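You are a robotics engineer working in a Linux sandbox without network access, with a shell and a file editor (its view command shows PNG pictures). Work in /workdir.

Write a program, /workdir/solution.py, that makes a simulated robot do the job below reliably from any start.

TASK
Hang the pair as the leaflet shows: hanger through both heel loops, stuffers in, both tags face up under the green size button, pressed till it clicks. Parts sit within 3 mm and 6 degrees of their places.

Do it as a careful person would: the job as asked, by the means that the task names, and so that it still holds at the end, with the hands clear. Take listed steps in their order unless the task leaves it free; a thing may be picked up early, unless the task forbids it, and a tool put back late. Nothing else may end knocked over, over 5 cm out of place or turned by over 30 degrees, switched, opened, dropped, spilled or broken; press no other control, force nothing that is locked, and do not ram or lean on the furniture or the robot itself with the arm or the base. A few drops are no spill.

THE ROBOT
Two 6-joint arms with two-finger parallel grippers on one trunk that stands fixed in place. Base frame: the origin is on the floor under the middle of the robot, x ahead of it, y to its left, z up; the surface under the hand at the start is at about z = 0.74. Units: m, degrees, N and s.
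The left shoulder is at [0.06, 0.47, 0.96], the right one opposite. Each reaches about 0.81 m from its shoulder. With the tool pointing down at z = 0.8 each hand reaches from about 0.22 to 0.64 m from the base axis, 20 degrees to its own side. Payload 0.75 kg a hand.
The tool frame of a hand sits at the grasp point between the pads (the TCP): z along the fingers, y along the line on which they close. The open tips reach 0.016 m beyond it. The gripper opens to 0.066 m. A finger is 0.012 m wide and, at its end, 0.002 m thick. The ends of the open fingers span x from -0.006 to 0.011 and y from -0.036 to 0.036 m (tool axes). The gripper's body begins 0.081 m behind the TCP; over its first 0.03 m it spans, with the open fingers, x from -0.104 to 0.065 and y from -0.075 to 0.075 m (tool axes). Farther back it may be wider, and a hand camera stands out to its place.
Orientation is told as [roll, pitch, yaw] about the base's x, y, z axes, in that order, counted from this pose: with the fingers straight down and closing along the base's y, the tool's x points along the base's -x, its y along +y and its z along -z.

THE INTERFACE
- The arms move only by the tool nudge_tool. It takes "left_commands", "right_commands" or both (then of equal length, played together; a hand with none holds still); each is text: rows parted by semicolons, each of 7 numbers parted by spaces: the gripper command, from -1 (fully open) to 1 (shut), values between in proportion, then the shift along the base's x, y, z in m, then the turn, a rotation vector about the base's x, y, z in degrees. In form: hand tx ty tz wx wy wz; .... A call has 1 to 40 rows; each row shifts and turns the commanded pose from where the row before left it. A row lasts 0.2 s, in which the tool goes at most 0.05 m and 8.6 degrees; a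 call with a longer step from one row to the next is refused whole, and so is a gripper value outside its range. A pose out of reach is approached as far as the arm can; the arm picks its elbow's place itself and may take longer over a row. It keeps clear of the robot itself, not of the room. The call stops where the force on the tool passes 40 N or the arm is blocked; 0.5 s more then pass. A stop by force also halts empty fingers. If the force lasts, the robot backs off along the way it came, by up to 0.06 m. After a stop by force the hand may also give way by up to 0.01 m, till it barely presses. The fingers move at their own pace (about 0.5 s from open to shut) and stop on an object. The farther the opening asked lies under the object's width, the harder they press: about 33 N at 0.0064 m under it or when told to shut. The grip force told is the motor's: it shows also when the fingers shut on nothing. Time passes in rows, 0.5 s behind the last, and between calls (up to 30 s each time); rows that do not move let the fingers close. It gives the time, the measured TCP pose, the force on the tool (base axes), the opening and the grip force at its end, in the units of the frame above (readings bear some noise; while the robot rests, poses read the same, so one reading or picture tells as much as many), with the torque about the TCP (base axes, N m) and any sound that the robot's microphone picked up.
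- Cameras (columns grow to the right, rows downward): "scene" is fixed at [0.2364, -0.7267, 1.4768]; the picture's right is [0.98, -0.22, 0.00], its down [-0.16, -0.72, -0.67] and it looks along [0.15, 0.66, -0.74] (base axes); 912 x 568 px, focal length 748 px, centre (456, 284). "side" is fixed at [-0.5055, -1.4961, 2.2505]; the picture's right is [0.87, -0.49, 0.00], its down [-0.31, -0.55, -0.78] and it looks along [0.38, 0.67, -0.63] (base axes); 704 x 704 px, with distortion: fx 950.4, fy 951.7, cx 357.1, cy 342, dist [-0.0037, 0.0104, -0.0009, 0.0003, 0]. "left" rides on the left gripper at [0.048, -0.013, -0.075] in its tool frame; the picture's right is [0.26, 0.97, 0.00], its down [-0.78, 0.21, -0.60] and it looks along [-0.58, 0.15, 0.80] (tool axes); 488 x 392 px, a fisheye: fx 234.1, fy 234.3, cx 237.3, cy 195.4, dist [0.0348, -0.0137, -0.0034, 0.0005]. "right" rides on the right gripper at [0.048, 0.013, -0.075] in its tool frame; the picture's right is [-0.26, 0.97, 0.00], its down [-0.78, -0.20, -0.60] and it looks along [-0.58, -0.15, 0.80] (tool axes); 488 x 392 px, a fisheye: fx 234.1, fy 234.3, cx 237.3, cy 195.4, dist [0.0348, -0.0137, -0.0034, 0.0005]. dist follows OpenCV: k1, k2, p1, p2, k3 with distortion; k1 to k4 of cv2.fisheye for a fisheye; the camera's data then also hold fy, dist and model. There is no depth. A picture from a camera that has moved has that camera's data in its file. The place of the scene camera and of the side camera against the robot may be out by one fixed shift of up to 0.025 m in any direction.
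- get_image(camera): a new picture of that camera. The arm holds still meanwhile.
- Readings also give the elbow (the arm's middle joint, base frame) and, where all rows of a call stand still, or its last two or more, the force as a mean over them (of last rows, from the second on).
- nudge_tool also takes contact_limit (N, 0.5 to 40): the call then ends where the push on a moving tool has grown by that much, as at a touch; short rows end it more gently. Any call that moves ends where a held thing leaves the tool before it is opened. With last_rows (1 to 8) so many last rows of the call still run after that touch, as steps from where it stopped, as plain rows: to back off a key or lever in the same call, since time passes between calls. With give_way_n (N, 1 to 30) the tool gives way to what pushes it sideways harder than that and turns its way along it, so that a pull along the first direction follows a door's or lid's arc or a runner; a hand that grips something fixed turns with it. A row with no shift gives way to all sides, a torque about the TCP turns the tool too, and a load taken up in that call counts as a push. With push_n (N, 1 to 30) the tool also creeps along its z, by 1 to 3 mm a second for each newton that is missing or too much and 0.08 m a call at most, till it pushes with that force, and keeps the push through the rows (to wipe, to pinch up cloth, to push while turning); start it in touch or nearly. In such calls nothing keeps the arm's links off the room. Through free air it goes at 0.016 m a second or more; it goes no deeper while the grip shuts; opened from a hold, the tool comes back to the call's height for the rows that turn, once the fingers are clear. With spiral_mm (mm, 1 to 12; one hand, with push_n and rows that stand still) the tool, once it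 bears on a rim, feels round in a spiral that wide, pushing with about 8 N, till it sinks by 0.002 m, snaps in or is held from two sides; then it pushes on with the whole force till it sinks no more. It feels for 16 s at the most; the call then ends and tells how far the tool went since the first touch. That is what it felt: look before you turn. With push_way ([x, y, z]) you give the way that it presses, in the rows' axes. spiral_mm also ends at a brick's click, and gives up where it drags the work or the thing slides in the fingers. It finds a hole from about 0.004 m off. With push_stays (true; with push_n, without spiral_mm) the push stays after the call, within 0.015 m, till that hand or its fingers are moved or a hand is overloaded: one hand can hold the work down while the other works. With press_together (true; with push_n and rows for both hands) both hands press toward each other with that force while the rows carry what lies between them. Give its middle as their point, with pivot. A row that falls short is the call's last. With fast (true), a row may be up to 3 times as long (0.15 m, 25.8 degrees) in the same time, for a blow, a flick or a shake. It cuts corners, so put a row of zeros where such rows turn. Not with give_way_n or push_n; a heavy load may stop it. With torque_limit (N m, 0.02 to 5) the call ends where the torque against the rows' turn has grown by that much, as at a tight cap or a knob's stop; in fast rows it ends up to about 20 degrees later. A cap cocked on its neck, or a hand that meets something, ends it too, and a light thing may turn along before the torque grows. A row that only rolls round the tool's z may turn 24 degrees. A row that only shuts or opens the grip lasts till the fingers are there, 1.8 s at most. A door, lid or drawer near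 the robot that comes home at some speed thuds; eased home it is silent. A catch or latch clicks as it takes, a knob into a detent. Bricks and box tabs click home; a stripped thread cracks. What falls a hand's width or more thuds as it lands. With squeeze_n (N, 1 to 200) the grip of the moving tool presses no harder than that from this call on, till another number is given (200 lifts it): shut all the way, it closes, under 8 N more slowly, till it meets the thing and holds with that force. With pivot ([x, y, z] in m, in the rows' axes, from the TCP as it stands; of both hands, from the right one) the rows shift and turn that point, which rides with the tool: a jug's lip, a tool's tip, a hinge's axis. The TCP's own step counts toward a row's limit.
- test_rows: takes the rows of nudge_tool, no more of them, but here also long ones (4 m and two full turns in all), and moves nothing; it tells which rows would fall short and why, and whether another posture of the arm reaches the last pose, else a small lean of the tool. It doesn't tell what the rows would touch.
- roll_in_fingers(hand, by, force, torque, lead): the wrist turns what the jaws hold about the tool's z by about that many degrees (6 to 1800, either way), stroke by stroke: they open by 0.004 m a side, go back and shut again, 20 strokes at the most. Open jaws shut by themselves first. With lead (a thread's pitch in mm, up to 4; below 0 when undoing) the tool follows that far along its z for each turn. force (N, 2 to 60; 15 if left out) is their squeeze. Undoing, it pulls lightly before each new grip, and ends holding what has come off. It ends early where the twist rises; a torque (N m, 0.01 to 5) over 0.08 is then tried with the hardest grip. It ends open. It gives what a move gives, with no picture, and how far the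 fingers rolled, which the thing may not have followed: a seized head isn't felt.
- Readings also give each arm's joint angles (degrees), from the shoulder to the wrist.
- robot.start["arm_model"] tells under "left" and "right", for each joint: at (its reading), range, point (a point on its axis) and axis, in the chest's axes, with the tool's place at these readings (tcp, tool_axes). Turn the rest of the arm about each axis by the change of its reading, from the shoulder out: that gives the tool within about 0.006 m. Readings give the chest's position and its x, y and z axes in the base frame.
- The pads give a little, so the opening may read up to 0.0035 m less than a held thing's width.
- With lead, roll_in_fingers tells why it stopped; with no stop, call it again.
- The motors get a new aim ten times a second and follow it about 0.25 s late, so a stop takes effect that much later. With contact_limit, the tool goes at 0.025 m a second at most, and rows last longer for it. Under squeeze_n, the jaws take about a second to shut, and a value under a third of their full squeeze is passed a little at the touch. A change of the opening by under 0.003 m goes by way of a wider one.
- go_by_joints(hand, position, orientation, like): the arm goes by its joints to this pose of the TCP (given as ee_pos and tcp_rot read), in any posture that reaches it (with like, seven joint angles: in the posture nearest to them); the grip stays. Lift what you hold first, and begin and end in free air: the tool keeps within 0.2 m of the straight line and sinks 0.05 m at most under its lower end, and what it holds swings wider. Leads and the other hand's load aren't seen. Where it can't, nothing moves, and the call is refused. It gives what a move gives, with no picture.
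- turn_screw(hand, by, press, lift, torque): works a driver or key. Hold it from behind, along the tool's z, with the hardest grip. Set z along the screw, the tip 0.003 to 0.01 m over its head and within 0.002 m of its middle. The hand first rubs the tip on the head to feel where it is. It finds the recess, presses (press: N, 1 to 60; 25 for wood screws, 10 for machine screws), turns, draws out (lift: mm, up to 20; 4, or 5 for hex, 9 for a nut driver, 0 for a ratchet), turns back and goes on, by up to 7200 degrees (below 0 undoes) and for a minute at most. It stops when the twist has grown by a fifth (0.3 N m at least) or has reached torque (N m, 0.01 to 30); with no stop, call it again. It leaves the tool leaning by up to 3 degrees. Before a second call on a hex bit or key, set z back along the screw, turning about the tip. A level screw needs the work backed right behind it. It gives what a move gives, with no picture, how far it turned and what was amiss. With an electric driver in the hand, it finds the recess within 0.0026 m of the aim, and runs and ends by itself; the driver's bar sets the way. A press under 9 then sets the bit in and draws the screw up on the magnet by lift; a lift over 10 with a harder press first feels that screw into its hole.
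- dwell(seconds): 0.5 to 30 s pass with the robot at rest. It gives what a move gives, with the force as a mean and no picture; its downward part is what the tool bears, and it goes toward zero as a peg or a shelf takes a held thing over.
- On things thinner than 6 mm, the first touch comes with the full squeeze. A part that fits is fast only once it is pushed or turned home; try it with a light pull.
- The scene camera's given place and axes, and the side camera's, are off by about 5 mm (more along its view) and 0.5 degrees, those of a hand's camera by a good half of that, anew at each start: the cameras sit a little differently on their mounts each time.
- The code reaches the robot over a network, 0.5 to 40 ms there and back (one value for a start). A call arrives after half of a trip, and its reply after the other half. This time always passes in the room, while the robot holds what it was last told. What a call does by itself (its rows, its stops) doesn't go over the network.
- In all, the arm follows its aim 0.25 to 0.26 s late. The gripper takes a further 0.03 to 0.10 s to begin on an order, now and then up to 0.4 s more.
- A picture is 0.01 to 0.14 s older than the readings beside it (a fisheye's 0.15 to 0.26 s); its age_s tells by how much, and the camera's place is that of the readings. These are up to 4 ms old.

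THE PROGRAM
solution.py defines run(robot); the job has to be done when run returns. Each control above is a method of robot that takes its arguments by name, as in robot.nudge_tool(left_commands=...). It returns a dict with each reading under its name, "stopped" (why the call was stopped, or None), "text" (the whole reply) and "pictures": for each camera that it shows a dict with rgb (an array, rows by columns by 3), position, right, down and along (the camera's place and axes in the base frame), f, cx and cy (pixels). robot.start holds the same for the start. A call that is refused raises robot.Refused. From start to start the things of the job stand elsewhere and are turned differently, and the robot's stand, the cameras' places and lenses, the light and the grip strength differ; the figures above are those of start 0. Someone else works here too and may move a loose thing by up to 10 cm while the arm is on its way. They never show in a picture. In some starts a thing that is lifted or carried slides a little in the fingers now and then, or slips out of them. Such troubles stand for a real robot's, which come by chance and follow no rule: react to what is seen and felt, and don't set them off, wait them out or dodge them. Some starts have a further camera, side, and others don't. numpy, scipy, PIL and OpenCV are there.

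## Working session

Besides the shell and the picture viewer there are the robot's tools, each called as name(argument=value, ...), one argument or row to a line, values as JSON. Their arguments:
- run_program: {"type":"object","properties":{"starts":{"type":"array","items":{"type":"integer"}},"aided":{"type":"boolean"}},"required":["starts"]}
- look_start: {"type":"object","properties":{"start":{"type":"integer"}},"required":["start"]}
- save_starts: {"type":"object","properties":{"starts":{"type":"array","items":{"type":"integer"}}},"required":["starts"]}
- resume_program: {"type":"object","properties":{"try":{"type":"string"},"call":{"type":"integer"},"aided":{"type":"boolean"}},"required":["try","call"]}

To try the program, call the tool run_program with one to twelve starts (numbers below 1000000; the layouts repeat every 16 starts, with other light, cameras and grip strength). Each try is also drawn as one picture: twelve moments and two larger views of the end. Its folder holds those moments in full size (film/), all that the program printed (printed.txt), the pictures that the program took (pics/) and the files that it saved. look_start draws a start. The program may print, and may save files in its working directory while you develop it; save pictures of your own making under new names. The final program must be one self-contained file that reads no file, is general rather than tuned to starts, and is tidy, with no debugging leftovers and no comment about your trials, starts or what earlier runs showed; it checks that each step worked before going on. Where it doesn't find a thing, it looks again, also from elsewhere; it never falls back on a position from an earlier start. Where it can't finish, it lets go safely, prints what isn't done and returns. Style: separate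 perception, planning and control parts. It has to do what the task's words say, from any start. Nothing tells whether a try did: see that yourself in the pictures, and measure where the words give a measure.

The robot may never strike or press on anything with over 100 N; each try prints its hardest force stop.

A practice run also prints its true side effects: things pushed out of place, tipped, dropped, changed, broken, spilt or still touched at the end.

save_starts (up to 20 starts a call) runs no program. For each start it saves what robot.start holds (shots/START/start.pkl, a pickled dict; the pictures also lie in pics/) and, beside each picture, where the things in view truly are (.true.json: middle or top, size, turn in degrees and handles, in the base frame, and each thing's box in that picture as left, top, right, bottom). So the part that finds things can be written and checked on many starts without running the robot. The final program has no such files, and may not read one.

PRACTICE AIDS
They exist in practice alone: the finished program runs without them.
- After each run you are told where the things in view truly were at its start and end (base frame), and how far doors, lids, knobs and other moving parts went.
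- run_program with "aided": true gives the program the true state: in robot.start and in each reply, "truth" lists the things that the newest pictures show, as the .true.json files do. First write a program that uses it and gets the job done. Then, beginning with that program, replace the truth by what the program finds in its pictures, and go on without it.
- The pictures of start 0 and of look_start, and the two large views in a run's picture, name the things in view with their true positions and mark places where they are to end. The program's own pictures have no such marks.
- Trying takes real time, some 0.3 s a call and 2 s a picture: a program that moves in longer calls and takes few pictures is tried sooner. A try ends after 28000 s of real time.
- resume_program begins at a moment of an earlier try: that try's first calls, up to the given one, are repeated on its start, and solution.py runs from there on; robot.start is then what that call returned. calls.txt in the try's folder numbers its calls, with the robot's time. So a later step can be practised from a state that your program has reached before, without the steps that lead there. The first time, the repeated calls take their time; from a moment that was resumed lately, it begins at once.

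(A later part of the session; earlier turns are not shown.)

```bash
cd /workdir; cat src/30_camera.py src/40_belief.py
```

```text
# ======================================================================================
# Perception: pictures and the edges of models in them
# ======================================================================================

def shade_features(rgb):
    """Log brightness (weighted down, as shading changes it) and two log colour ratios."""
    logs = np.log(np.asarray(rgb, np.float32) + 14)
    return logs @ np.float32([[0.13, 0.71, -0.41], [0.19, -0.71, -0.41], [0.07, 0.0, 0.82]])


PALETTE_FEATURES = shade_features(list(PALETTE.values()))


class Picture:
    """An image with its lens model; points are given in the camera's frame."""

    def __init__(self, data):
        self.rgb = np.ascontiguousarray(data["rgb"])
        self.smooth = cv2.GaussianBlur(self.rgb.astype(np.float32), (0, 0), 0.6)
        self.features = shade_features(self.smooth)
        self.coarse_features = cv2.pyrDown(self.features)
        self.height, self.width = self.rgb.shape[:2]
        self.focal = np.array([data["f"], data.get("fy", data["f"])])
        self.centre = np.array([data["cx"], data["cy"]])
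        self.fisheye = data.get("model") == "fisheye"
        self.dist = np.array(data.get("dist", np.zeros(5)), float)
        axes = np.array([data["right"], data["down"], data["along"]], float).T
        self.told_pose = frame(data["position"], orthonormal(axes))

    def _bend(self, angle):
        k, square = self.dist, angle * angle
        return 1 + square * (k[0] + square * (k[1] + square * (k[2] + square * k[3])))

    def _distort(self, plane):
        (x, y), k = plane.T, self.dist
        square = x * x + y * y
        gain = 1 + square * (k[0] + square * (k[1] + square * k[4]))
        return np.c_[x * gain + 2 * k[2] * x * y + k[3] * (square + 2 * x * x),
                     y * gain + k[2] * (square + 2 * y * y) + 2 * k[3] * x * y]

    def project(self, points):
        if self.fisheye:
            radius = np.hypot(points[:, 0], points[:, 1]) + 1e-12
            angle = np.minimum(np.arctan2(radius, points[:, 2]), 1.5)
            plane = points[:, :2] * (angle * self._bend(angle) / radius)[:, None]
        else:
            plane = points[:, :2] / np.maximum(points[:, 2:], 1e-3)
            plane = self._distort(np.clip(plane, -1.5, 1.5))
        return plane * self.focal + self.centre

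    def rays(self, pixels):
        bent = (np.asarray(pixels, float) - self.centre) / self.focal
        if self.fisheye:
            radius = np.hypot(bent[:, 0], bent[:, 1]) + 1e-12
            angle = radius
            for _ in range(4):
                angle = radius / self._bend(angle)
            return np.c_[bent * (np.sin(angle) / radius)[:, None], np.cos(angle)]
        plane = bent
        for _ in range(3):
            plane = plane + bent - self._distort(plane)
        return unit(np.c_[plane, np.ones(len(plane))])

    def shows(self, pixels, margin=4):
        inside = np.all((pixels > margin) & (pixels < (self.width - margin, self.height - margin)), 1)
        if self.fisheye:
            inside &= np.linalg.norm(pixels - self.centre, axis=1) < 1.03 * self.focal[0] - margin
        return inside

    def colours(self, pixels):
        """Colours at a 2-D array of pixel places."""
        return cv2.remap(self.smooth, np.float32(pixels), None, cv2.INTER_LINEAR,
                         borderMode=cv2.BORDER_REPLICATE)


def cast(rays, bodies, ground):
    """Depth and material that rays from the camera meet.  Bodies are (mesh, pose) in the
    camera's frame, ground is the pose of the table's plane."""
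    slope = rays @ ground[:3, 2]
    depth = np.where(slope < -0.05, (ground[:3, 3] @ ground[:3, 2]) / np.minimum(slope, -0.05), 9.0)
    material = np.where(depth < 9.0, MATERIAL["table"], MATERIAL["unknown"])
    for mesh, pose in bodies:
        centre = apply(pose, mesh.centre)
        near = np.flatnonzero(centre @ centre - np.maximum(rays @ centre, 0) ** 2 < mesh.radius ** 2)
        eye = inverse(pose)[:3, 3]
        heights = mesh.normals @ eye - mesh.offsets
        front = np.flatnonzero(heights > 1e-7)
        if not len(near) or not len(front):
            continue
        corners = (mesh.vertices - eye)[mesh.faces[front]]
        walls = np.float32(unit(np.cross(np.roll(corners, -1, axis=1), corners)).transpose(1, 2, 0))
        for chunk in np.array_split(near, 1 + len(near) * len(front) // 60000):
            local = np.float32(rays[chunk] @ pose[:3, :3])
            inside = np.minimum(np.minimum(local @ walls[0], local @ walls[1]), local @ walls[2])
            ray, face = np.divmod(np.flatnonzero(inside > -1e-7), len(front))
            face = front[face]
            reach = heights[face] / np.maximum(-np.sum(local[ray] * mesh.normals[face], 1), 1e-9)
            order = np.argsort(-reach)
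            ray, face, reach = chunk[ray[order]], face[order], reach[order]
            closer = reach < depth[ray]
            depth[ray[closer]] = reach[closer]
            material[ray[closer]] = mesh.materials[face[closer]]
    return depth, material


class Outline:
    """Points along the edges of one body that should show as a change of material."""

    def __init__(self, picture, body, bodies, ground, spacing=2.0, most=260):
        mesh, pose = body
        front = mesh.normals @ inverse(pose)[:3, 3] > mesh.offsets
        one, other = front[mesh.edge_faces.T]
        edges = mesh.edges[(one != other) | (mesh.marked & one)]
        ends = apply(pose, mesh.vertices)[edges]
        lengths = np.linalg.norm(np.diff(unit(ends), axis=1)[:, 0], axis=1) * picture.focal[0]
        run = np.cumsum(lengths)
        marks = np.arange(0.3, run[-1], max(spacing, run[-1] / (4 * most)))
        index = np.searchsorted(run, marks)
        share = (1 - (run[index] - marks) / lengths[index])[:, None]
        points = ends[index, 0] * (1 - share) + ends[index, 1] * share
        pixels = picture.project(points)
        keep = np.flatnonzero(picture.shows(pixels))
        along = unit(ends[index, 1] - ends[index, 0])
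        normals = unit(picture.project(points + 1e-4 * along) - pixels) @ [[0, 1], [-1, 0]]
        depth, _ = cast(unit(points[keep]), bodies, ground)
        keep = keep[depth > np.linalg.norm(points[keep], axis=1) - 0.7 * MM]
        sides = np.vstack([pixels[keep] - 1.3 * normals[keep], pixels[keep] + 1.3 * normals[keep]])
        pairs = cast(picture.rays(sides), bodies, ground)[1].reshape(2, -1).T
        useful = np.flatnonzero((pairs[:, 0] != pairs[:, 1]) & np.all(pairs != MATERIAL["unknown"], 1))
        if len(useful) > most:
            useful = useful[np.linspace(0, len(useful) - 1, most).astype(int)]
        keep = keep[useful]
        self.picture, self.pairs = picture, pairs[useful]
        self.points = apply(inverse(pose), points[keep])
        self.pixels, self.normals = pixels[keep], normals[keep]
        self.offsets = self.strengths = None

    def __len__(self):
        return len(self.points)

    def scan(self, reach):
        """Finds, across each edge, how well every place matches the expected contrast."""
        steps = np.arange(-reach - 2, reach + 3)
        lines = self.pixels[:, None] + steps[:, None] * self.normals[:, None]
        along = 0.8 * (self.normals @ [[0, 1], [-1, 0]])[:, None]
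        colours = (self.picture.colours(lines - along) + self.picture.colours(lines + along)) / 2
        features = shade_features(colours)
        change = features[:, 2:] - features[:, :-2]
        expected = PALETTE_FEATURES[self.pairs[:, 1]] - PALETTE_FEATURES[self.pairs[:, 0]]
        size = np.linalg.norm(expected, axis=1)[:, None]
        match = np.maximum(np.sum(change * unit(expected)[:, None], axis=2), 0)
        agreement = match / (np.linalg.norm(change, axis=2) + 1e-6)
        quality = (agreement ** 2 * np.tanh(match / (0.03 + 0.25 * size)))[:, 1:-1]
        slope = np.linalg.norm(colours[:, 2:] - colours[:, :-2], axis=2)
        before, peak, after = slope[:, :-2], slope[:, 1:-1], slope[:, 2:]
        crest = (peak >= before) & (peak > after)
        self.offsets = steps[2:-2] + np.where(
            crest, 0.5 * (after - before) / np.maximum(2 * peak - before - after, 1e-6), 0)
        self.strengths = quality * crest
        return self

    def moved(self, pose):
        """How far each point has gone across its edge with the body at this pose."""
        return np.sum((self.picture.project(apply(pose, self.points)) - self.pixels) * self.normals, 1)

    def matches(self, pose, width):
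        """Misfit in pixels of each point to its likeliest edge, and the weight of that."""
        gaps = self.offsets - self.moved(pose)[:, None]
        weights = self.strengths * np.exp(-0.5 * (gaps / width) ** 2)
        best = np.argmax(weights, axis=1)[:, None]
        return np.take_along_axis(gaps, best, 1)[:, 0], np.take_along_axis(weights, best, 1)[:, 0]

    def gradient(self, pose):
        """Pixels across each edge for a twist of the body in its own frame."""
        points = apply(pose, self.points)
        base = self.picture.project(points)
        across = np.array([np.sum((self.picture.project(points + 1e-5 * axis) - base) * self.normals, 1)
                           for axis in pose[:3, :3].T]).T / 1e-5
        return np.c_[across, np.cross(self.points, across)]

    def shift_scores(self, reach, coarse=1):
        """Mean edge match of the outline for every shift up to reach steps of coarse pixels."""
        features = self.picture.coarse_features if coarse > 1 else self.picture.features
        size = (2 * reach + 1, 2 * reach + 1)
        total = np.zeros(size, np.float32)
        chosen = np.linspace(0, len(self) - 1, min(len(self), 110)).astype(int)
        for pixel, normal, pair in zip(self.pixels[chosen] / coarse, self.normals[chosen], self.pairs[chosen]):
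            a, b = (cv2.getRectSubPix(features, size, tuple(map(float, pixel + s * normal)))
                    for s in (-1.3, 1.3))
            expected = PALETTE_FEATURES[pair[1]] - PALETTE_FEATURES[pair[0]]
            contrast = math.sqrt(expected @ expected)
            change = b - a
            match = np.maximum(change.reshape(-1, 3) @ (expected / contrast), 0).reshape(size)
            agreement = match * match / (np.einsum("ijk,ijk->ij", change, change) + 1e-9)
            total += agreement * np.tanh(match / (0.04 + 0.3 * contrast))
        return total / len(chosen)


@dataclass
class View:
    """A picture and what is expected in it, in the camera's frame."""
    picture: Picture
    ground: np.ndarray
    bodies: list

    def outline(self, mesh, pose):
        return Outline(self.picture, (mesh, pose), self.bodies + [(mesh, pose)], self.ground)


class EdgeFit:
    """The pose of a mesh that best matches a picture, given the covariance `spread` of a guess.

    `information` and `pull` are the picture's evidence on the twist from the guess, `score` is
    the mean match of the `count` visible edge points, `surprise` the twist's squared distance."""

    FEWEST = 14

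    def __init__(self, view, mesh, guess, spread, roughness):
        self.view, self.mesh, self.guess, self.spread = view, mesh, guess, spread
        self.twist, self.score, self.surprise = np.zeros(6), 0.0, 0.0
        self.information, self.pull = np.zeros((6, 6)), np.zeros(6)
        self.pixel = np.linalg.norm(apply(guess, mesh.centre)) / view.picture.focal[0]
        self.slack = roughness / self.pixel
        self.outline = view.outline(mesh, guess)
        self.width = 1.0

    @property
    def pose(self):
        return self.guess @ frame(self.twist[:3], rot(self.twist[3:]))

    @property
    def count(self):
        return len(self.outline)

    @property
    def merit(self):
        """The score, less what few points may score by chance."""
        return self.score - 0.6 / math.sqrt(self.count + 1)

    def _blur(self, spread):
        """How far, in pixels, the edges may be off with that covariance."""
        gradient = self.outline.gradient(self.guess)
        return math.sqrt(np.mean(np.sum((gradient @ spread) * gradient, axis=1)))

    def search(self):
        """Slides the outline over the picture to where it matches best."""
        if self.count < self.FEWEST:
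            return self
        self.width = self._blur(self.spread)
        if self.width < 1.5:
            return self
        middle = self.outline.points.mean(axis=0)
        pixels = self.view.picture.project(apply(self.guess, middle + 1e-5 * np.eye(4, 3, -1)))
        slope = (pixels[1:] - pixels[0]).T / 1e-5 @ lever(middle)[:3]
        scatter = slope @ self.spread @ slope.T + np.eye(2)
        gain = self.spread @ slope.T @ np.linalg.inv(scatter)
        self.width = self._blur(self.spread - gain @ slope @ self.spread)
        reach = 3 * math.sqrt(np.linalg.eigvalsh(scatter)[1])
        coarse = 2 if reach > 14 and self.mesh.radius / self.pixel > 28 else 1
        reach = int(min(reach / coarse + 1, 45))
        scores = cv2.GaussianBlur(self.outline.shift_scores(reach, coarse), (0, 0),
                                  float(np.clip(0.4 * self.width / coarse, 0.5, 2.0)))
        shifts = coarse * (np.argwhere(np.ones_like(scores))[:, ::-1] - reach)
        merit = scores.ravel() * np.exp(-0.02 * np.sum((shifts @ np.linalg.inv(scatter)) * shifts, axis=1))
        self.twist, self.score = gain @ shifts[np.argmax(merit)], merit.max()
        return self

    def refine(self):
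        """Draws the edges onto those of the picture, with an ever narrower window."""
        narrowest = max(1.0, self.slack)
        width = float(np.clip(1.3 * self.width, 1.6 * narrowest, 8.0))
        while self.count >= self.FEWEST:
            if np.abs(self.outline.moved(self.pose)).mean() > 1.5:
                self.outline = self.view.outline(self.mesh, self.pose)
                if self.count < self.FEWEST:
                    break
            self.outline.scan(int(2 * width + 3))
            for _ in range(2):
                self._step(width)
            if width == narrowest:
                self.score = self.outline.matches(self.pose, width)[1].mean()
                self.surprise = self.twist @ np.linalg.solve(self.spread, self.twist)
                return self
            width = max(narrowest, width / 1.5)
        self.score = 0.0
        return self

    def _step(self, width):
        """One Gauss-Newton step.  Each kind of edge may be biased, as blur and glare shift it."""
        gaps, weights = self.outline.matches(self.pose, width)
        gradient = self.outline.gradient(self.pose)
        low, high = self.outline.pairs.T
        kinds = np.minimum(low, high) * len(MATERIAL) + np.maximum(low, high)
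        biases = (kinds[:, None] == np.unique(kinds)) * np.sign(high - low)[:, None]
        columns = np.c_[gradient, biases * math.hypot(0.25, 0.5 * self.slack)]
        weighted = columns.T * (weights / (0.8 * width) ** 2)
        normal, pull = weighted @ columns, weighted @ (gaps + gradient @ self.twist)
        hidden = normal[:6, 6:] @ np.linalg.inv(normal[6:, 6:] + np.eye(len(pull) - 6))
        self.information = normal[:6, :6] - hidden @ normal[6:, :6]
        self.pull = pull[:6] - hidden @ pull[6:]
        self.twist = self.spread @ np.linalg.solve(np.eye(6) + self.information @ self.spread, self.pull)


# ======================================================================================
# Perception: one Gaussian estimate of arms, cameras and things
# ======================================================================================

def sigmas(shift, turn):
    """Six standard deviations from millimetres and degrees, each one number or three."""
    return np.r_[np.broadcast_to(shift, 3) * MM, np.broadcast_to(turn, 3) * DEG]


def carry(pose):
    """Maps the twist of a frame, in its own axes, to that of a frame fixed to it at this pose."""
    return np.kron(np.eye(2), pose[:3, :3].T) @ lever(pose[:3, 3])


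def spread_about(pivot, sigma):
    """The covariance of a frame's twist, from deviations about a pivot pose given in that frame."""
    matrix = carry(inverse(pivot))
    return matrix @ np.diag(np.square(sigma)) @ matrix.T


class Belief:
    """An error-state Kalman filter over frames; each frame owns six of its slots."""

    def __init__(self):
        self.frames = []
        self.covariance = np.zeros((0, 0))

    def add(self, item, sigma):
        size = len(self.covariance)
        self.covariance = np.pad(self.covariance, (0, 6))
        self.covariance[size:, size:] = np.diag(np.square(sigma))
        self.frames.append(item)
        return slice(size, size + 6)

    def spread(self, rows):
        return rows @ self.covariance @ rows.T

    def observe(self, rows, information, pull, noise):
        """Takes in evidence on the twist rows @ error, which is itself off by the noise."""
        cross = self.covariance @ rows.T
        gain = cross @ np.linalg.inv(np.eye(len(rows)) + information @ (rows @ cross + noise))
        self.covariance = self.covariance - gain @ information @ cross.T
        self.covariance = (self.covariance + self.covariance.T) / 2
        error = gain @ pull
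        for item in self.frames:
            item.correct(error[item.slots])

    def fade(self, slots, keep, sigma):
        """Scales what is known of some slots by keep and adds fresh noise."""
        keep = np.broadcast_to(keep, 6)
        self.covariance[slots] *= keep[:, None]
        self.covariance[:, slots] *= keep
        self.covariance[slots, slots] += np.diag(np.square(sigma))


class Frame:
    """A pose relative to a parent (None for the room), with its error in its own axes."""

    def __init__(self, belief, local, sigma, parent=None):
        self.belief, self.local, self.parent = belief, local, parent
        self.slots = belief.add(self, sigma)

    @property
    def pose(self):
        return self.local if self.parent is None else self.parent.pose @ self.local

    def correct(self, error):
        self.local = self.local @ frame(error[:3], rot(error[3:]))

    def rows(self):
        """The frame's twist for each slot of the belief."""
        rows = np.zeros((6, len(self.belief.covariance)))
        rows[:, self.slots] = np.eye(6)
        return rows if self.parent is None else rows + carry(self.local) @ self.parent.rows()

    def rows_from(self, other):
        """The same for its twist against another frame."""
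        if other is None:
            return self.rows()
        return self.rows() - carry(inverse(other.pose) @ self.pose) @ other.rows()

    def loosen(self, spread):
        self.belief.covariance[self.slots, self.slots] += spread

    def reset(self, local, sigma, parent=None):
        self.local, self.parent = local, parent
        self.belief.fade(self.slots, 0.0, sigma)

    def attach(self, parent):
        """From now on the frame moves with this parent."""
        change = np.eye(len(self.belief.covariance))
        change[self.slots] = self.rows_from(parent)
        self.belief.covariance = self.belief.spread(change)
        self.local = self.pose if parent is None else inverse(parent.pose) @ self.pose
        self.parent = parent


class Joints(Frame):
    """The tool's pose by the joint readings and the estimated offsets of the joints."""

    def __init__(self, belief, linkage, readings):
        super().__init__(belief, None, np.array([1.0, 1.2, 1.5, 3.0, 3.0, 3.0]) * DEG)
        self.linkage, self.readings, self.offsets = linkage, readings, np.zeros(6)

    @property
    def pose(self):
        return self.linkage.forward(self.readings + self.offsets)

    def correct(self, error):
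        self.offsets = self.offsets + error

    def rows(self):
        rows = np.zeros((6, len(self.belief.covariance)))
        rows[:, self.slots] = (np.kron(np.eye(2), self.pose[:3, :3].T)
                               @ self.linkage.jacobian(self.readings + self.offsets))
        return rows


class Tool(Frame):
    """A hand's true pose: that of its joints, and a small error that changes with the posture."""

    SIGMA = sigmas(1.6, 0.45)

    def __init__(self, belief, hand, reply):
        self.hand, self.linkage = hand, Linkage(hand)
        self.joints = Joints(belief, self.linkage, self.linkage.solve(read_pose(reply, hand)))
        super().__init__(belief, np.eye(4), self.SIGMA, self.joints)
        self.gap = reply[hand + "_finger_gap"]
        self.camera = Frame(belief, camera_mount(hand), sigmas(3.0, 0.25), self)
        self.told_mount = inverse(read_pose(reply, hand)) @ Picture(reply["pictures"][hand]).told_pose
        self.finger_fits = 0

    def read(self, pose):
        """Takes a new reading of the tool's pose."""
        readings = self.linkage.solve(pose)
        keep = math.exp(-np.linalg.norm(readings - self.joints.readings) / (60 * DEG))
        self.joints.readings = readings
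        self.local = frame(keep * self.local[:3, 3], rot(keep * rotvec(self.local[:3, :3])))
        self.belief.fade(self.slots, keep, self.SIGMA * math.sqrt(1 - keep * keep))

    def readings_for(self, poses):
        """What the joints will read when the tool truly is at these poses."""
        return self.linkage.solve(poses @ inverse(self.local)) - self.joints.offsets

    def pose_at(self, readings):
        return self.linkage.forward(readings + self.joints.offsets) @ self.local

    def fingers(self, meshes):
        """The fingers as bodies in the tool frame."""
        return [(mesh, frame((0, side * self.gap / 2, 0))) for mesh, side in zip(meshes, (-1, 1))]


class Thing(Frame):
    """A part in the room.  It is `found` while the pictures bear its pose out."""

    def __init__(self, belief, kind):
        super().__init__(belief, np.eye(4), np.zeros(6))
        self.kind, self.found, self.leftness = kind, False, 0.0

    @property
    def name(self):
        return self.kind.name

    @property
    def held(self):
        return isinstance(self.parent, Tool)

    @property
    def middle(self):
        return apply(self.pose, self.kind.mesh.centre)

    def leeway(self):
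        """The covariance of what may happen to it between two looks: a slide or a push."""
        if self.held:
            return spread_about(inverse(self.local) @ frame(FINGERTIP), sigmas((3, 0.8, 3), (2, 5, 2)))
        return spread_about(frame(self.kind.mesh.centre), sigmas((5, 5, 0.5), (0.8, 0.8, 6)))

    def stand(self, parent, height, sigma):
        """The thing now lies level at this height over its parent (or the floor)."""
        self.attach(parent)
        self.local = flat(*self.local[:2, 3], height, yaw_of(self.local))
        self.belief.fade(self.slots, [1, 1, 0, 0, 0, 1], sigma)
```

```bash
cd /workdir; cat src/45_detect.py src/50_eyes.py
```

```text
# ======================================================================================
# Perception: finding things by their colours
# ======================================================================================

class Grid:
    """Square cells over the part of the table that the arms reach."""

    LOW, HIGH = np.array([0.1, -0.8]), np.array([0.9, 0.8])

    def __init__(self, cell):
        self.cell = cell
        self.shape = tuple(np.round((self.HIGH - self.LOW) / cell).astype(int))

    def centres(self, z):
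        return level(self.LOW + (np.argwhere(np.ones(self.shape)) + 0.5) * self.cell, z)

    def index(self, points):
        cells = np.clip(((points[..., :2] - self.LOW) / self.cell).astype(int), 0, np.array(self.shape) - 1)
        return cells[..., 0], cells[..., 1]


SEARCH_GRID = Grid(4 * MM)


def label_materials(view, camera):
    """The likeliest material of each pixel, with the colours taken relative to the table's;
    'unknown' where a body of the view covers it."""
    picture = view.picture
    rows, columns = np.mgrid[1:picture.height:3, 1:picture.width:3]
    pixels = np.c_[columns.ravel(), rows.ravel()]
    rays = picture.rays(pixels)
    depth, material = cast(rays, view.bodies, view.ground)
    covered = (material != MATERIAL["table"]) | ~picture.shows(pixels, 0)
    hits = apply(camera, rays * depth[:, None])
    ahead = ~covered & (np.abs(hits[:, 0] - 0.5) < 0.3) & (np.abs(hits[:, 1]) < 0.6)
    table = PALETTE_FEATURES[MATERIAL["table"]]
    sample = np.vstack([picture.features[rows, columns].reshape(-1, 3)[ahead], table])
    greenest = sample[sample[:, 1] <= np.percentile(sample[:, 1], 35)]
    shade = np.float32([0.55, 1, 1])
    features = (picture.features - np.median(greenest, axis=0) + table).reshape(-1, 3) * shade
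    palette = PALETTE_FEATURES[:MATERIAL["unknown"]] * shade
    closeness = features @ palette.T - 0.5 * np.sum(palette ** 2, axis=1)
    labels = np.uint8(np.argmax(closeness, axis=1).reshape(picture.height, picture.width))
    covered = cv2.resize(np.float32(covered.reshape(rows.shape)), labels.shape[::-1])
    labels[covered > 0] = MATERIAL["unknown"]
    return labels


def seen_from_above(picture, camera, labels, z):
    """The labels of a picture laid on the level plane at that height."""
    points = apply(inverse(camera), SEARCH_GRID.centres(z))
    pixels = picture.project(points)
    shown = picture.shows(pixels) & (points[:, 2] > 0.03)
    laid = np.full(len(points), MATERIAL["unknown"], np.uint8)
    laid[shown] = labels[tuple(np.int32(pixels[shown, ::-1] + 0.5).T)]
    return laid.reshape(SEARCH_GRID.shape)


def colour_spots(picture, camera, labels, kind, most):
    """Places on the table where a patch of the kind's colours and size stands out."""
    size = np.ptp(kind.mesh.vertices, axis=0)
    z = TABLE_Z + 0.6 * size[2]
    laid = seen_from_above(picture, camera, labels, z)
    mask = np.float32(np.isin(laid, [MATERIAL[colour] for colour in kind.colours]))
    blur = 0.4 * math.sqrt(size[0] * size[1]) / SEARCH_GRID.cell
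    response = cv2.GaussianBlur(mask, (0, 0), blur) - cv2.GaussianBlur(mask, (0, 0), 2.5 * blur)
    peaks = (response == cv2.dilate(response, np.ones((int(3 * blur) | 1,) * 2))) & (response > 0.08)
    spots = SEARCH_GRID.centres(TABLE_Z)[peaks.ravel()]
    spots = spots[np.argsort(-response[peaks])]
    return spots[(spots[:, 0] > DECK_EDGE - 0.02) & (spots[:, 0] < 0.8)][:most]


def fit_at_spot(view, camera, kind, mesh, spot):
    """The best fit of a mesh standing on the table near a spot, turned any way; None if hidden."""
    turns = math.ceil(kind.period * mesh.radius / max(0.025, 0.2 * mesh.radius))
    sigma = sigmas((5 + 0.15 * mesh.radius / MM,) * 2 + (1,), (0.5, 0.5, 0.5 * kind.period / turns / DEG))
    spread = spread_about(frame(mesh.centre), sigma) + 1e-12 * np.eye(6)
    fits = []
    for yaw in np.arange(turns) * kind.period / turns:
        guess = inverse(camera) @ flat(*spot, yaw) @ flat(*-mesh.centre[:2])
        fits.append(EdgeFit(view, mesh, guess, spread, kind.roughness).search())
    fits.sort(key=lambda fit: -fit.score)
    return max((fit.refine() for fit in fits[:4]), key=lambda fit: fit.merit)


class TableMap:
    """Which cells of the table have been seen bare, and which always behind something strange."""

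    TALLEST = 0.3

    def __init__(self):
        self.bare = np.zeros(SEARCH_GRID.shape, bool)
        self.strange = np.zeros(SEARCH_GRID.shape, bool)

    def add(self, picture, camera, labels):
        laid = seen_from_above(picture, camera, labels, TABLE_Z)
        bare = np.isin(laid, [MATERIAL[name] for name in ("table", "green", "lit green")])
        self.bare |= cv2.erode(np.uint8(bare), np.ones((3, 3))) > 0
        self.strange |= ~bare & (laid != MATERIAL["unknown"])

    def support(self):
        """The cells that belong to the table's top."""
        _, patches, stats, _ = cv2.connectedComponentsWithStats(np.uint8(self.bare))
        cells = np.argwhere(patches == 1 + np.argmax(stats[1:, cv2.CC_STAT_AREA]))
        return cv2.fillConvexPoly(np.zeros(self.bare.shape, np.uint8), cv2.convexHull(cells[:, ::-1]), 1) > 0

    def heights(self):
        """A cautious height for whatever else stands on the table or behind it."""
        beyond_edge = np.maximum.accumulate(self.support(), axis=0)
        blocked = cv2.morphologyEx(np.uint8(self.strange & ~self.bare & beyond_edge), cv2.MORPH_OPEN, np.ones((5, 5)))
        _, patches, stats, _ = cv2.connectedComponentsWithStats(blocked)
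        tall = np.minimum(self.TALLEST, 2 * SEARCH_GRID.cell * np.sqrt(stats[:, cv2.CC_STAT_AREA]))
        return TABLE_Z + np.where(patches > 0, tall[patches], 0)


# ======================================================================================
# Perception: keeping the estimate up to date
# ======================================================================================

TABLE = flat(0, 0, TABLE_Z)
GOOD_MATCH, SURE_MATCH = 0.27, 0.45


@dataclass
class Sighting:
    """A fit, with how it bears on the belief and the noise that comes on top of it."""
    fit: EdgeFit
    rows: np.ndarray
    noise: np.ndarray

    @property
    def good(self):
        return self.fit.merit > GOOD_MATCH and self.fit.surprise < 30

    @property
    def hidden(self):
        return self.fit.count < EdgeFit.FEWEST


class Scene:
    """All that is known of the robot and the things."""

    def __init__(self, start):
        self.belief = Belief()
        self.tools = {hand: Tool(self.belief, hand, start) for hand in HANDS}
        self.cameras = {hand: tool.camera for hand, tool in self.tools.items()}
        for name, data in start["pictures"].items():
            if name not in HANDS:
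                self.cameras[name] = Frame(self.belief, Picture(data).told_pose, sigmas(14, 0.6))
        kinds = [JIG, REST, LEFT_SHOE, RIGHT_SHOE, HANGER, KRAFT_TAG, BARCODE_TAG, STUFFER, STUFFER, BUTTON]
        self.things = [Thing(self.belief, kind) for kind in kinds + OTHER_BUTTONS]
        for kind, pose in ON_REST.items():
            self.one(kind).reset(pose, sigmas((1.5, 1.5, 0.3), (0.3, 0.3, 2)), self.one(REST))
        self.table = TableMap()
        self.pictures = {}

    def one(self, kind):
        return self.all(kind)[0]

    def all(self, kind):
        return [thing for thing in self.things if thing.kind is kind]

    def robot_bodies(self, camera):
        """The robot's own parts that may hide something from a camera, in the room's frame."""
        bodies = [(DECK, np.eye(4))]
        for hand, tool in self.tools.items():
            bodies += [(mesh, tool.pose @ pose) for mesh, pose in tool.fingers(FINGER_MASKS)]
            if hand != camera:
                elbow, wrist, axes, _ = tool.linkage.chain(tool.joints.readings + tool.joints.offsets)
                limbs = [tube(np.array(ends) / MM, 50, "unknown", axes[1])
                         for ends in ((tool.linkage.shoulder - 0.12 * UP, tool.linkage.shoulder),
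                                      (tool.linkage.shoulder, elbow), (elbow, wrist))]
                bodies += [(HAND, tool.pose), (Mesh(limbs), np.eye(4))]
        return bodies

    def view(self, camera, without=()):
        picture, into = self.pictures[camera], inverse(self.cameras[camera].pose)
        bodies = [(thing.kind.mesh, thing.pose) for thing in self.things if thing.found and thing not in without]
        return View(picture, into @ TABLE, [(mesh, into @ pose) for mesh, pose in bodies + self.robot_bodies(camera)])

    def match(self, camera, view, item, mesh, roughness, leeway=0.0):
        """Fits a frame's mesh to a picture, starting from the estimate."""
        eye = self.cameras[camera]
        rows, guess = item.rows_from(eye), inverse(eye.pose) @ item.pose
        reach = np.linalg.norm(apply(guess, mesh.centre))
        noise = spread_about(frame(mesh.centre), np.repeat([0.5 * roughness + 0.001 * reach,
                                                            0.4 * roughness / mesh.radius + 0.1 * DEG], 3))
        fit = EdgeFit(view, mesh, guess, self.belief.spread(rows) + noise + leeway, roughness).search().refine()
        return Sighting(fit, rows, noise)

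    def accept(self, sighting):
        if sighting.good:
            self.belief.observe(sighting.rows, sighting.fit.information, sighting.fit.pull, sighting.noise)
        return sighting

    def sight(self, camera, thing, may_have_moved=False):
        """Corrects the estimate by what a camera's last picture shows of a thing."""
        view, kind = self.view(camera, [thing]), thing.kind
        steady = self.match(camera, view, thing, kind.mesh, kind.roughness)
        if may_have_moved and not steady.hidden:
            moved = self.match(camera, view, thing, kind.mesh, kind.roughness, thing.leeway())
            gain = moved.fit.merit - steady.fit.merit
            if moved.good and (gain > 0.04 or gain > -0.01 and steady.fit.surprise > 16):
                thing.loosen(thing.leeway())
                return self.accept(moved)
        return self.accept(steady)

    def sight_fingers(self, hand):
        """Finds where the camera sits on its hand from the outline of the open fingers."""
        tool = self.tools[hand]
        mesh = Mesh([mesh.placed(pose) for mesh, pose in tool.fingers(FINGERS)])
        backdrop = frame((0, 0, 0.3), rot_x(math.pi) @ rot_y(0.3))
        view = View(self.pictures[hand], backdrop, [])
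        tool.finger_fits += self.accept(self.match(hand, view, tool, mesh, 0.15 * MM)).good

    def take_in(self, camera, picture, watched=()):
        """Corrects the estimate by a new picture.  Returns the sighting of each thing tried;
        the watched things are those that may have moved."""
        self.pictures[camera] = picture
        if camera in HANDS:
            tool = self.tools[camera]
            tool.read(picture.told_pose @ inverse(tool.told_mount))
            if tool.finger_fits < 5 and not self.load_of(tool) and tool.gap > 0.015:
                self.sight_fingers(camera)
        into = inverse(self.cameras[camera].pose)

        def size(thing):
            """How large the thing looks; zero if it is out of the picture."""
            middle = apply(into, thing.middle)
            angle = thing.kind.mesh.radius / np.linalg.norm(middle)
            return angle * (middle[2] > 0 and picture.shows(picture.project(middle[None]), -angle * picture.focal[0])[0])

        least = 0.06 if camera in HANDS else 0.0
        things = [thing for thing in self.things if thing.found and (thing in watched or size(thing) > least)]
        things.sort(key=lambda thing: (not thing.held, thing in watched, -size(thing)))
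        return {thing: self.sight(camera, thing, thing in watched) for thing in things}

    def weigh_side(self, camera, shoe):
        """Adds what a picture tells of whether a shoe is the left one, and names both shoes anew."""
        view = self.view(camera, [shoe])
        left, right = (self.match(camera, view, shoe, kind.mesh, kind.roughness, 0.1 * shoe.leeway()).fit
                       for kind in SHOES)
        if max(left.merit, right.merit) > GOOD_MATCH:
            shoe.leftness += (left.score - right.score) * min(left.count, right.count)
        shoes = sorted(self.all(LEFT_SHOE) + self.all(RIGHT_SHOE), key=lambda thing: -thing.leftness)
        for thing, kind in zip(shoes, SHOES):
            thing.kind = kind

    def load_of(self, tool):
        return next((thing for thing in self.things if thing.parent is tool), None)

    def riders(self, thing):
        """The things that lie on this one, directly or on each other."""
        direct = [other for other in self.things if other.parent is thing]
        return direct + [rider for other in direct for rider in self.riders(other)]

    def lose(self, thing):
        for lost in [thing] + self.riders(thing):
            lost.found = False

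    def discover(self, thing, cameras):
        """Looks for a thing anywhere on the table in the last pictures of these cameras."""
        self.lose(thing)
        mesh = Mesh([part.kind.mesh.placed(inverse(thing.pose) @ part.pose)
                     for part in [thing] + self.riders(thing)])
        best = None
        for name in cameras:
            picture, camera = self.pictures[name], self.cameras[name].pose
            view = self.view(name)
            for spot in colour_spots(picture, camera, label_materials(view, camera), thing.kind, 3):
                fit = fit_at_spot(view, camera, thing.kind, mesh, spot)
                pose = camera @ fit.pose
                if fit.merit > (best[0] if best else GOOD_MATCH) and self.has_room(mesh, pose):
                    best = fit.merit, name, pose
                if best and best[0] > SURE_MATCH:
                    break
            if best and best[0] > SURE_MATCH:
                break
        if not best:
            return False
        _, name, pose = best
        thing.reset(inverse(self.cameras[name].pose) @ pose, sigmas(3, 3), self.cameras[name])
        thing.attach(None)
        self.set_on_table(thing)
        for found in [thing] + self.riders(thing):
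            found.found = True
        for name in [name] + [other for other in cameras if other != name]:
            for found in [thing] + self.riders(thing):
                self.sight(name, found)
        return True

    def has_room(self, mesh, pose):
        """Whether no other thing stands in the middle of this place."""
        middle = apply(pose, mesh.centre)
        for other in self.things:
            corners = other.kind.mesh.vertices[:, :2]
            inside = apply(inverse(other.pose), middle)[:2]
            if other.found and not other.held and np.all((inside > corners.min(0)) & (inside < corners.max(0))):
                return False
        return True

    def set_on_table(self, thing):
        """Takes in that the thing stands level on the table."""
        pose = thing.pose
        twist = inverse(pose) @ flat(*pose[:2, 3], TABLE_Z, yaw_of(pose))
        information = np.diag([0, 0, 1, 1, 1, 0] / sigmas(0.2, 0.15) ** 2)
        thing.loosen(np.diag(sigmas(1, 0.5) ** 2))
        self.belief.observe(thing.rows(), information, information @ np.r_[twist[:3, 3], rotvec(twist[:3, :3])],
                            np.zeros((6, 6)))

    def map_table(self, camera):
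        picture, pose = self.pictures[camera], self.cameras[camera].pose
        self.table.add(picture, pose, label_materials(self.view(camera), pose))
```

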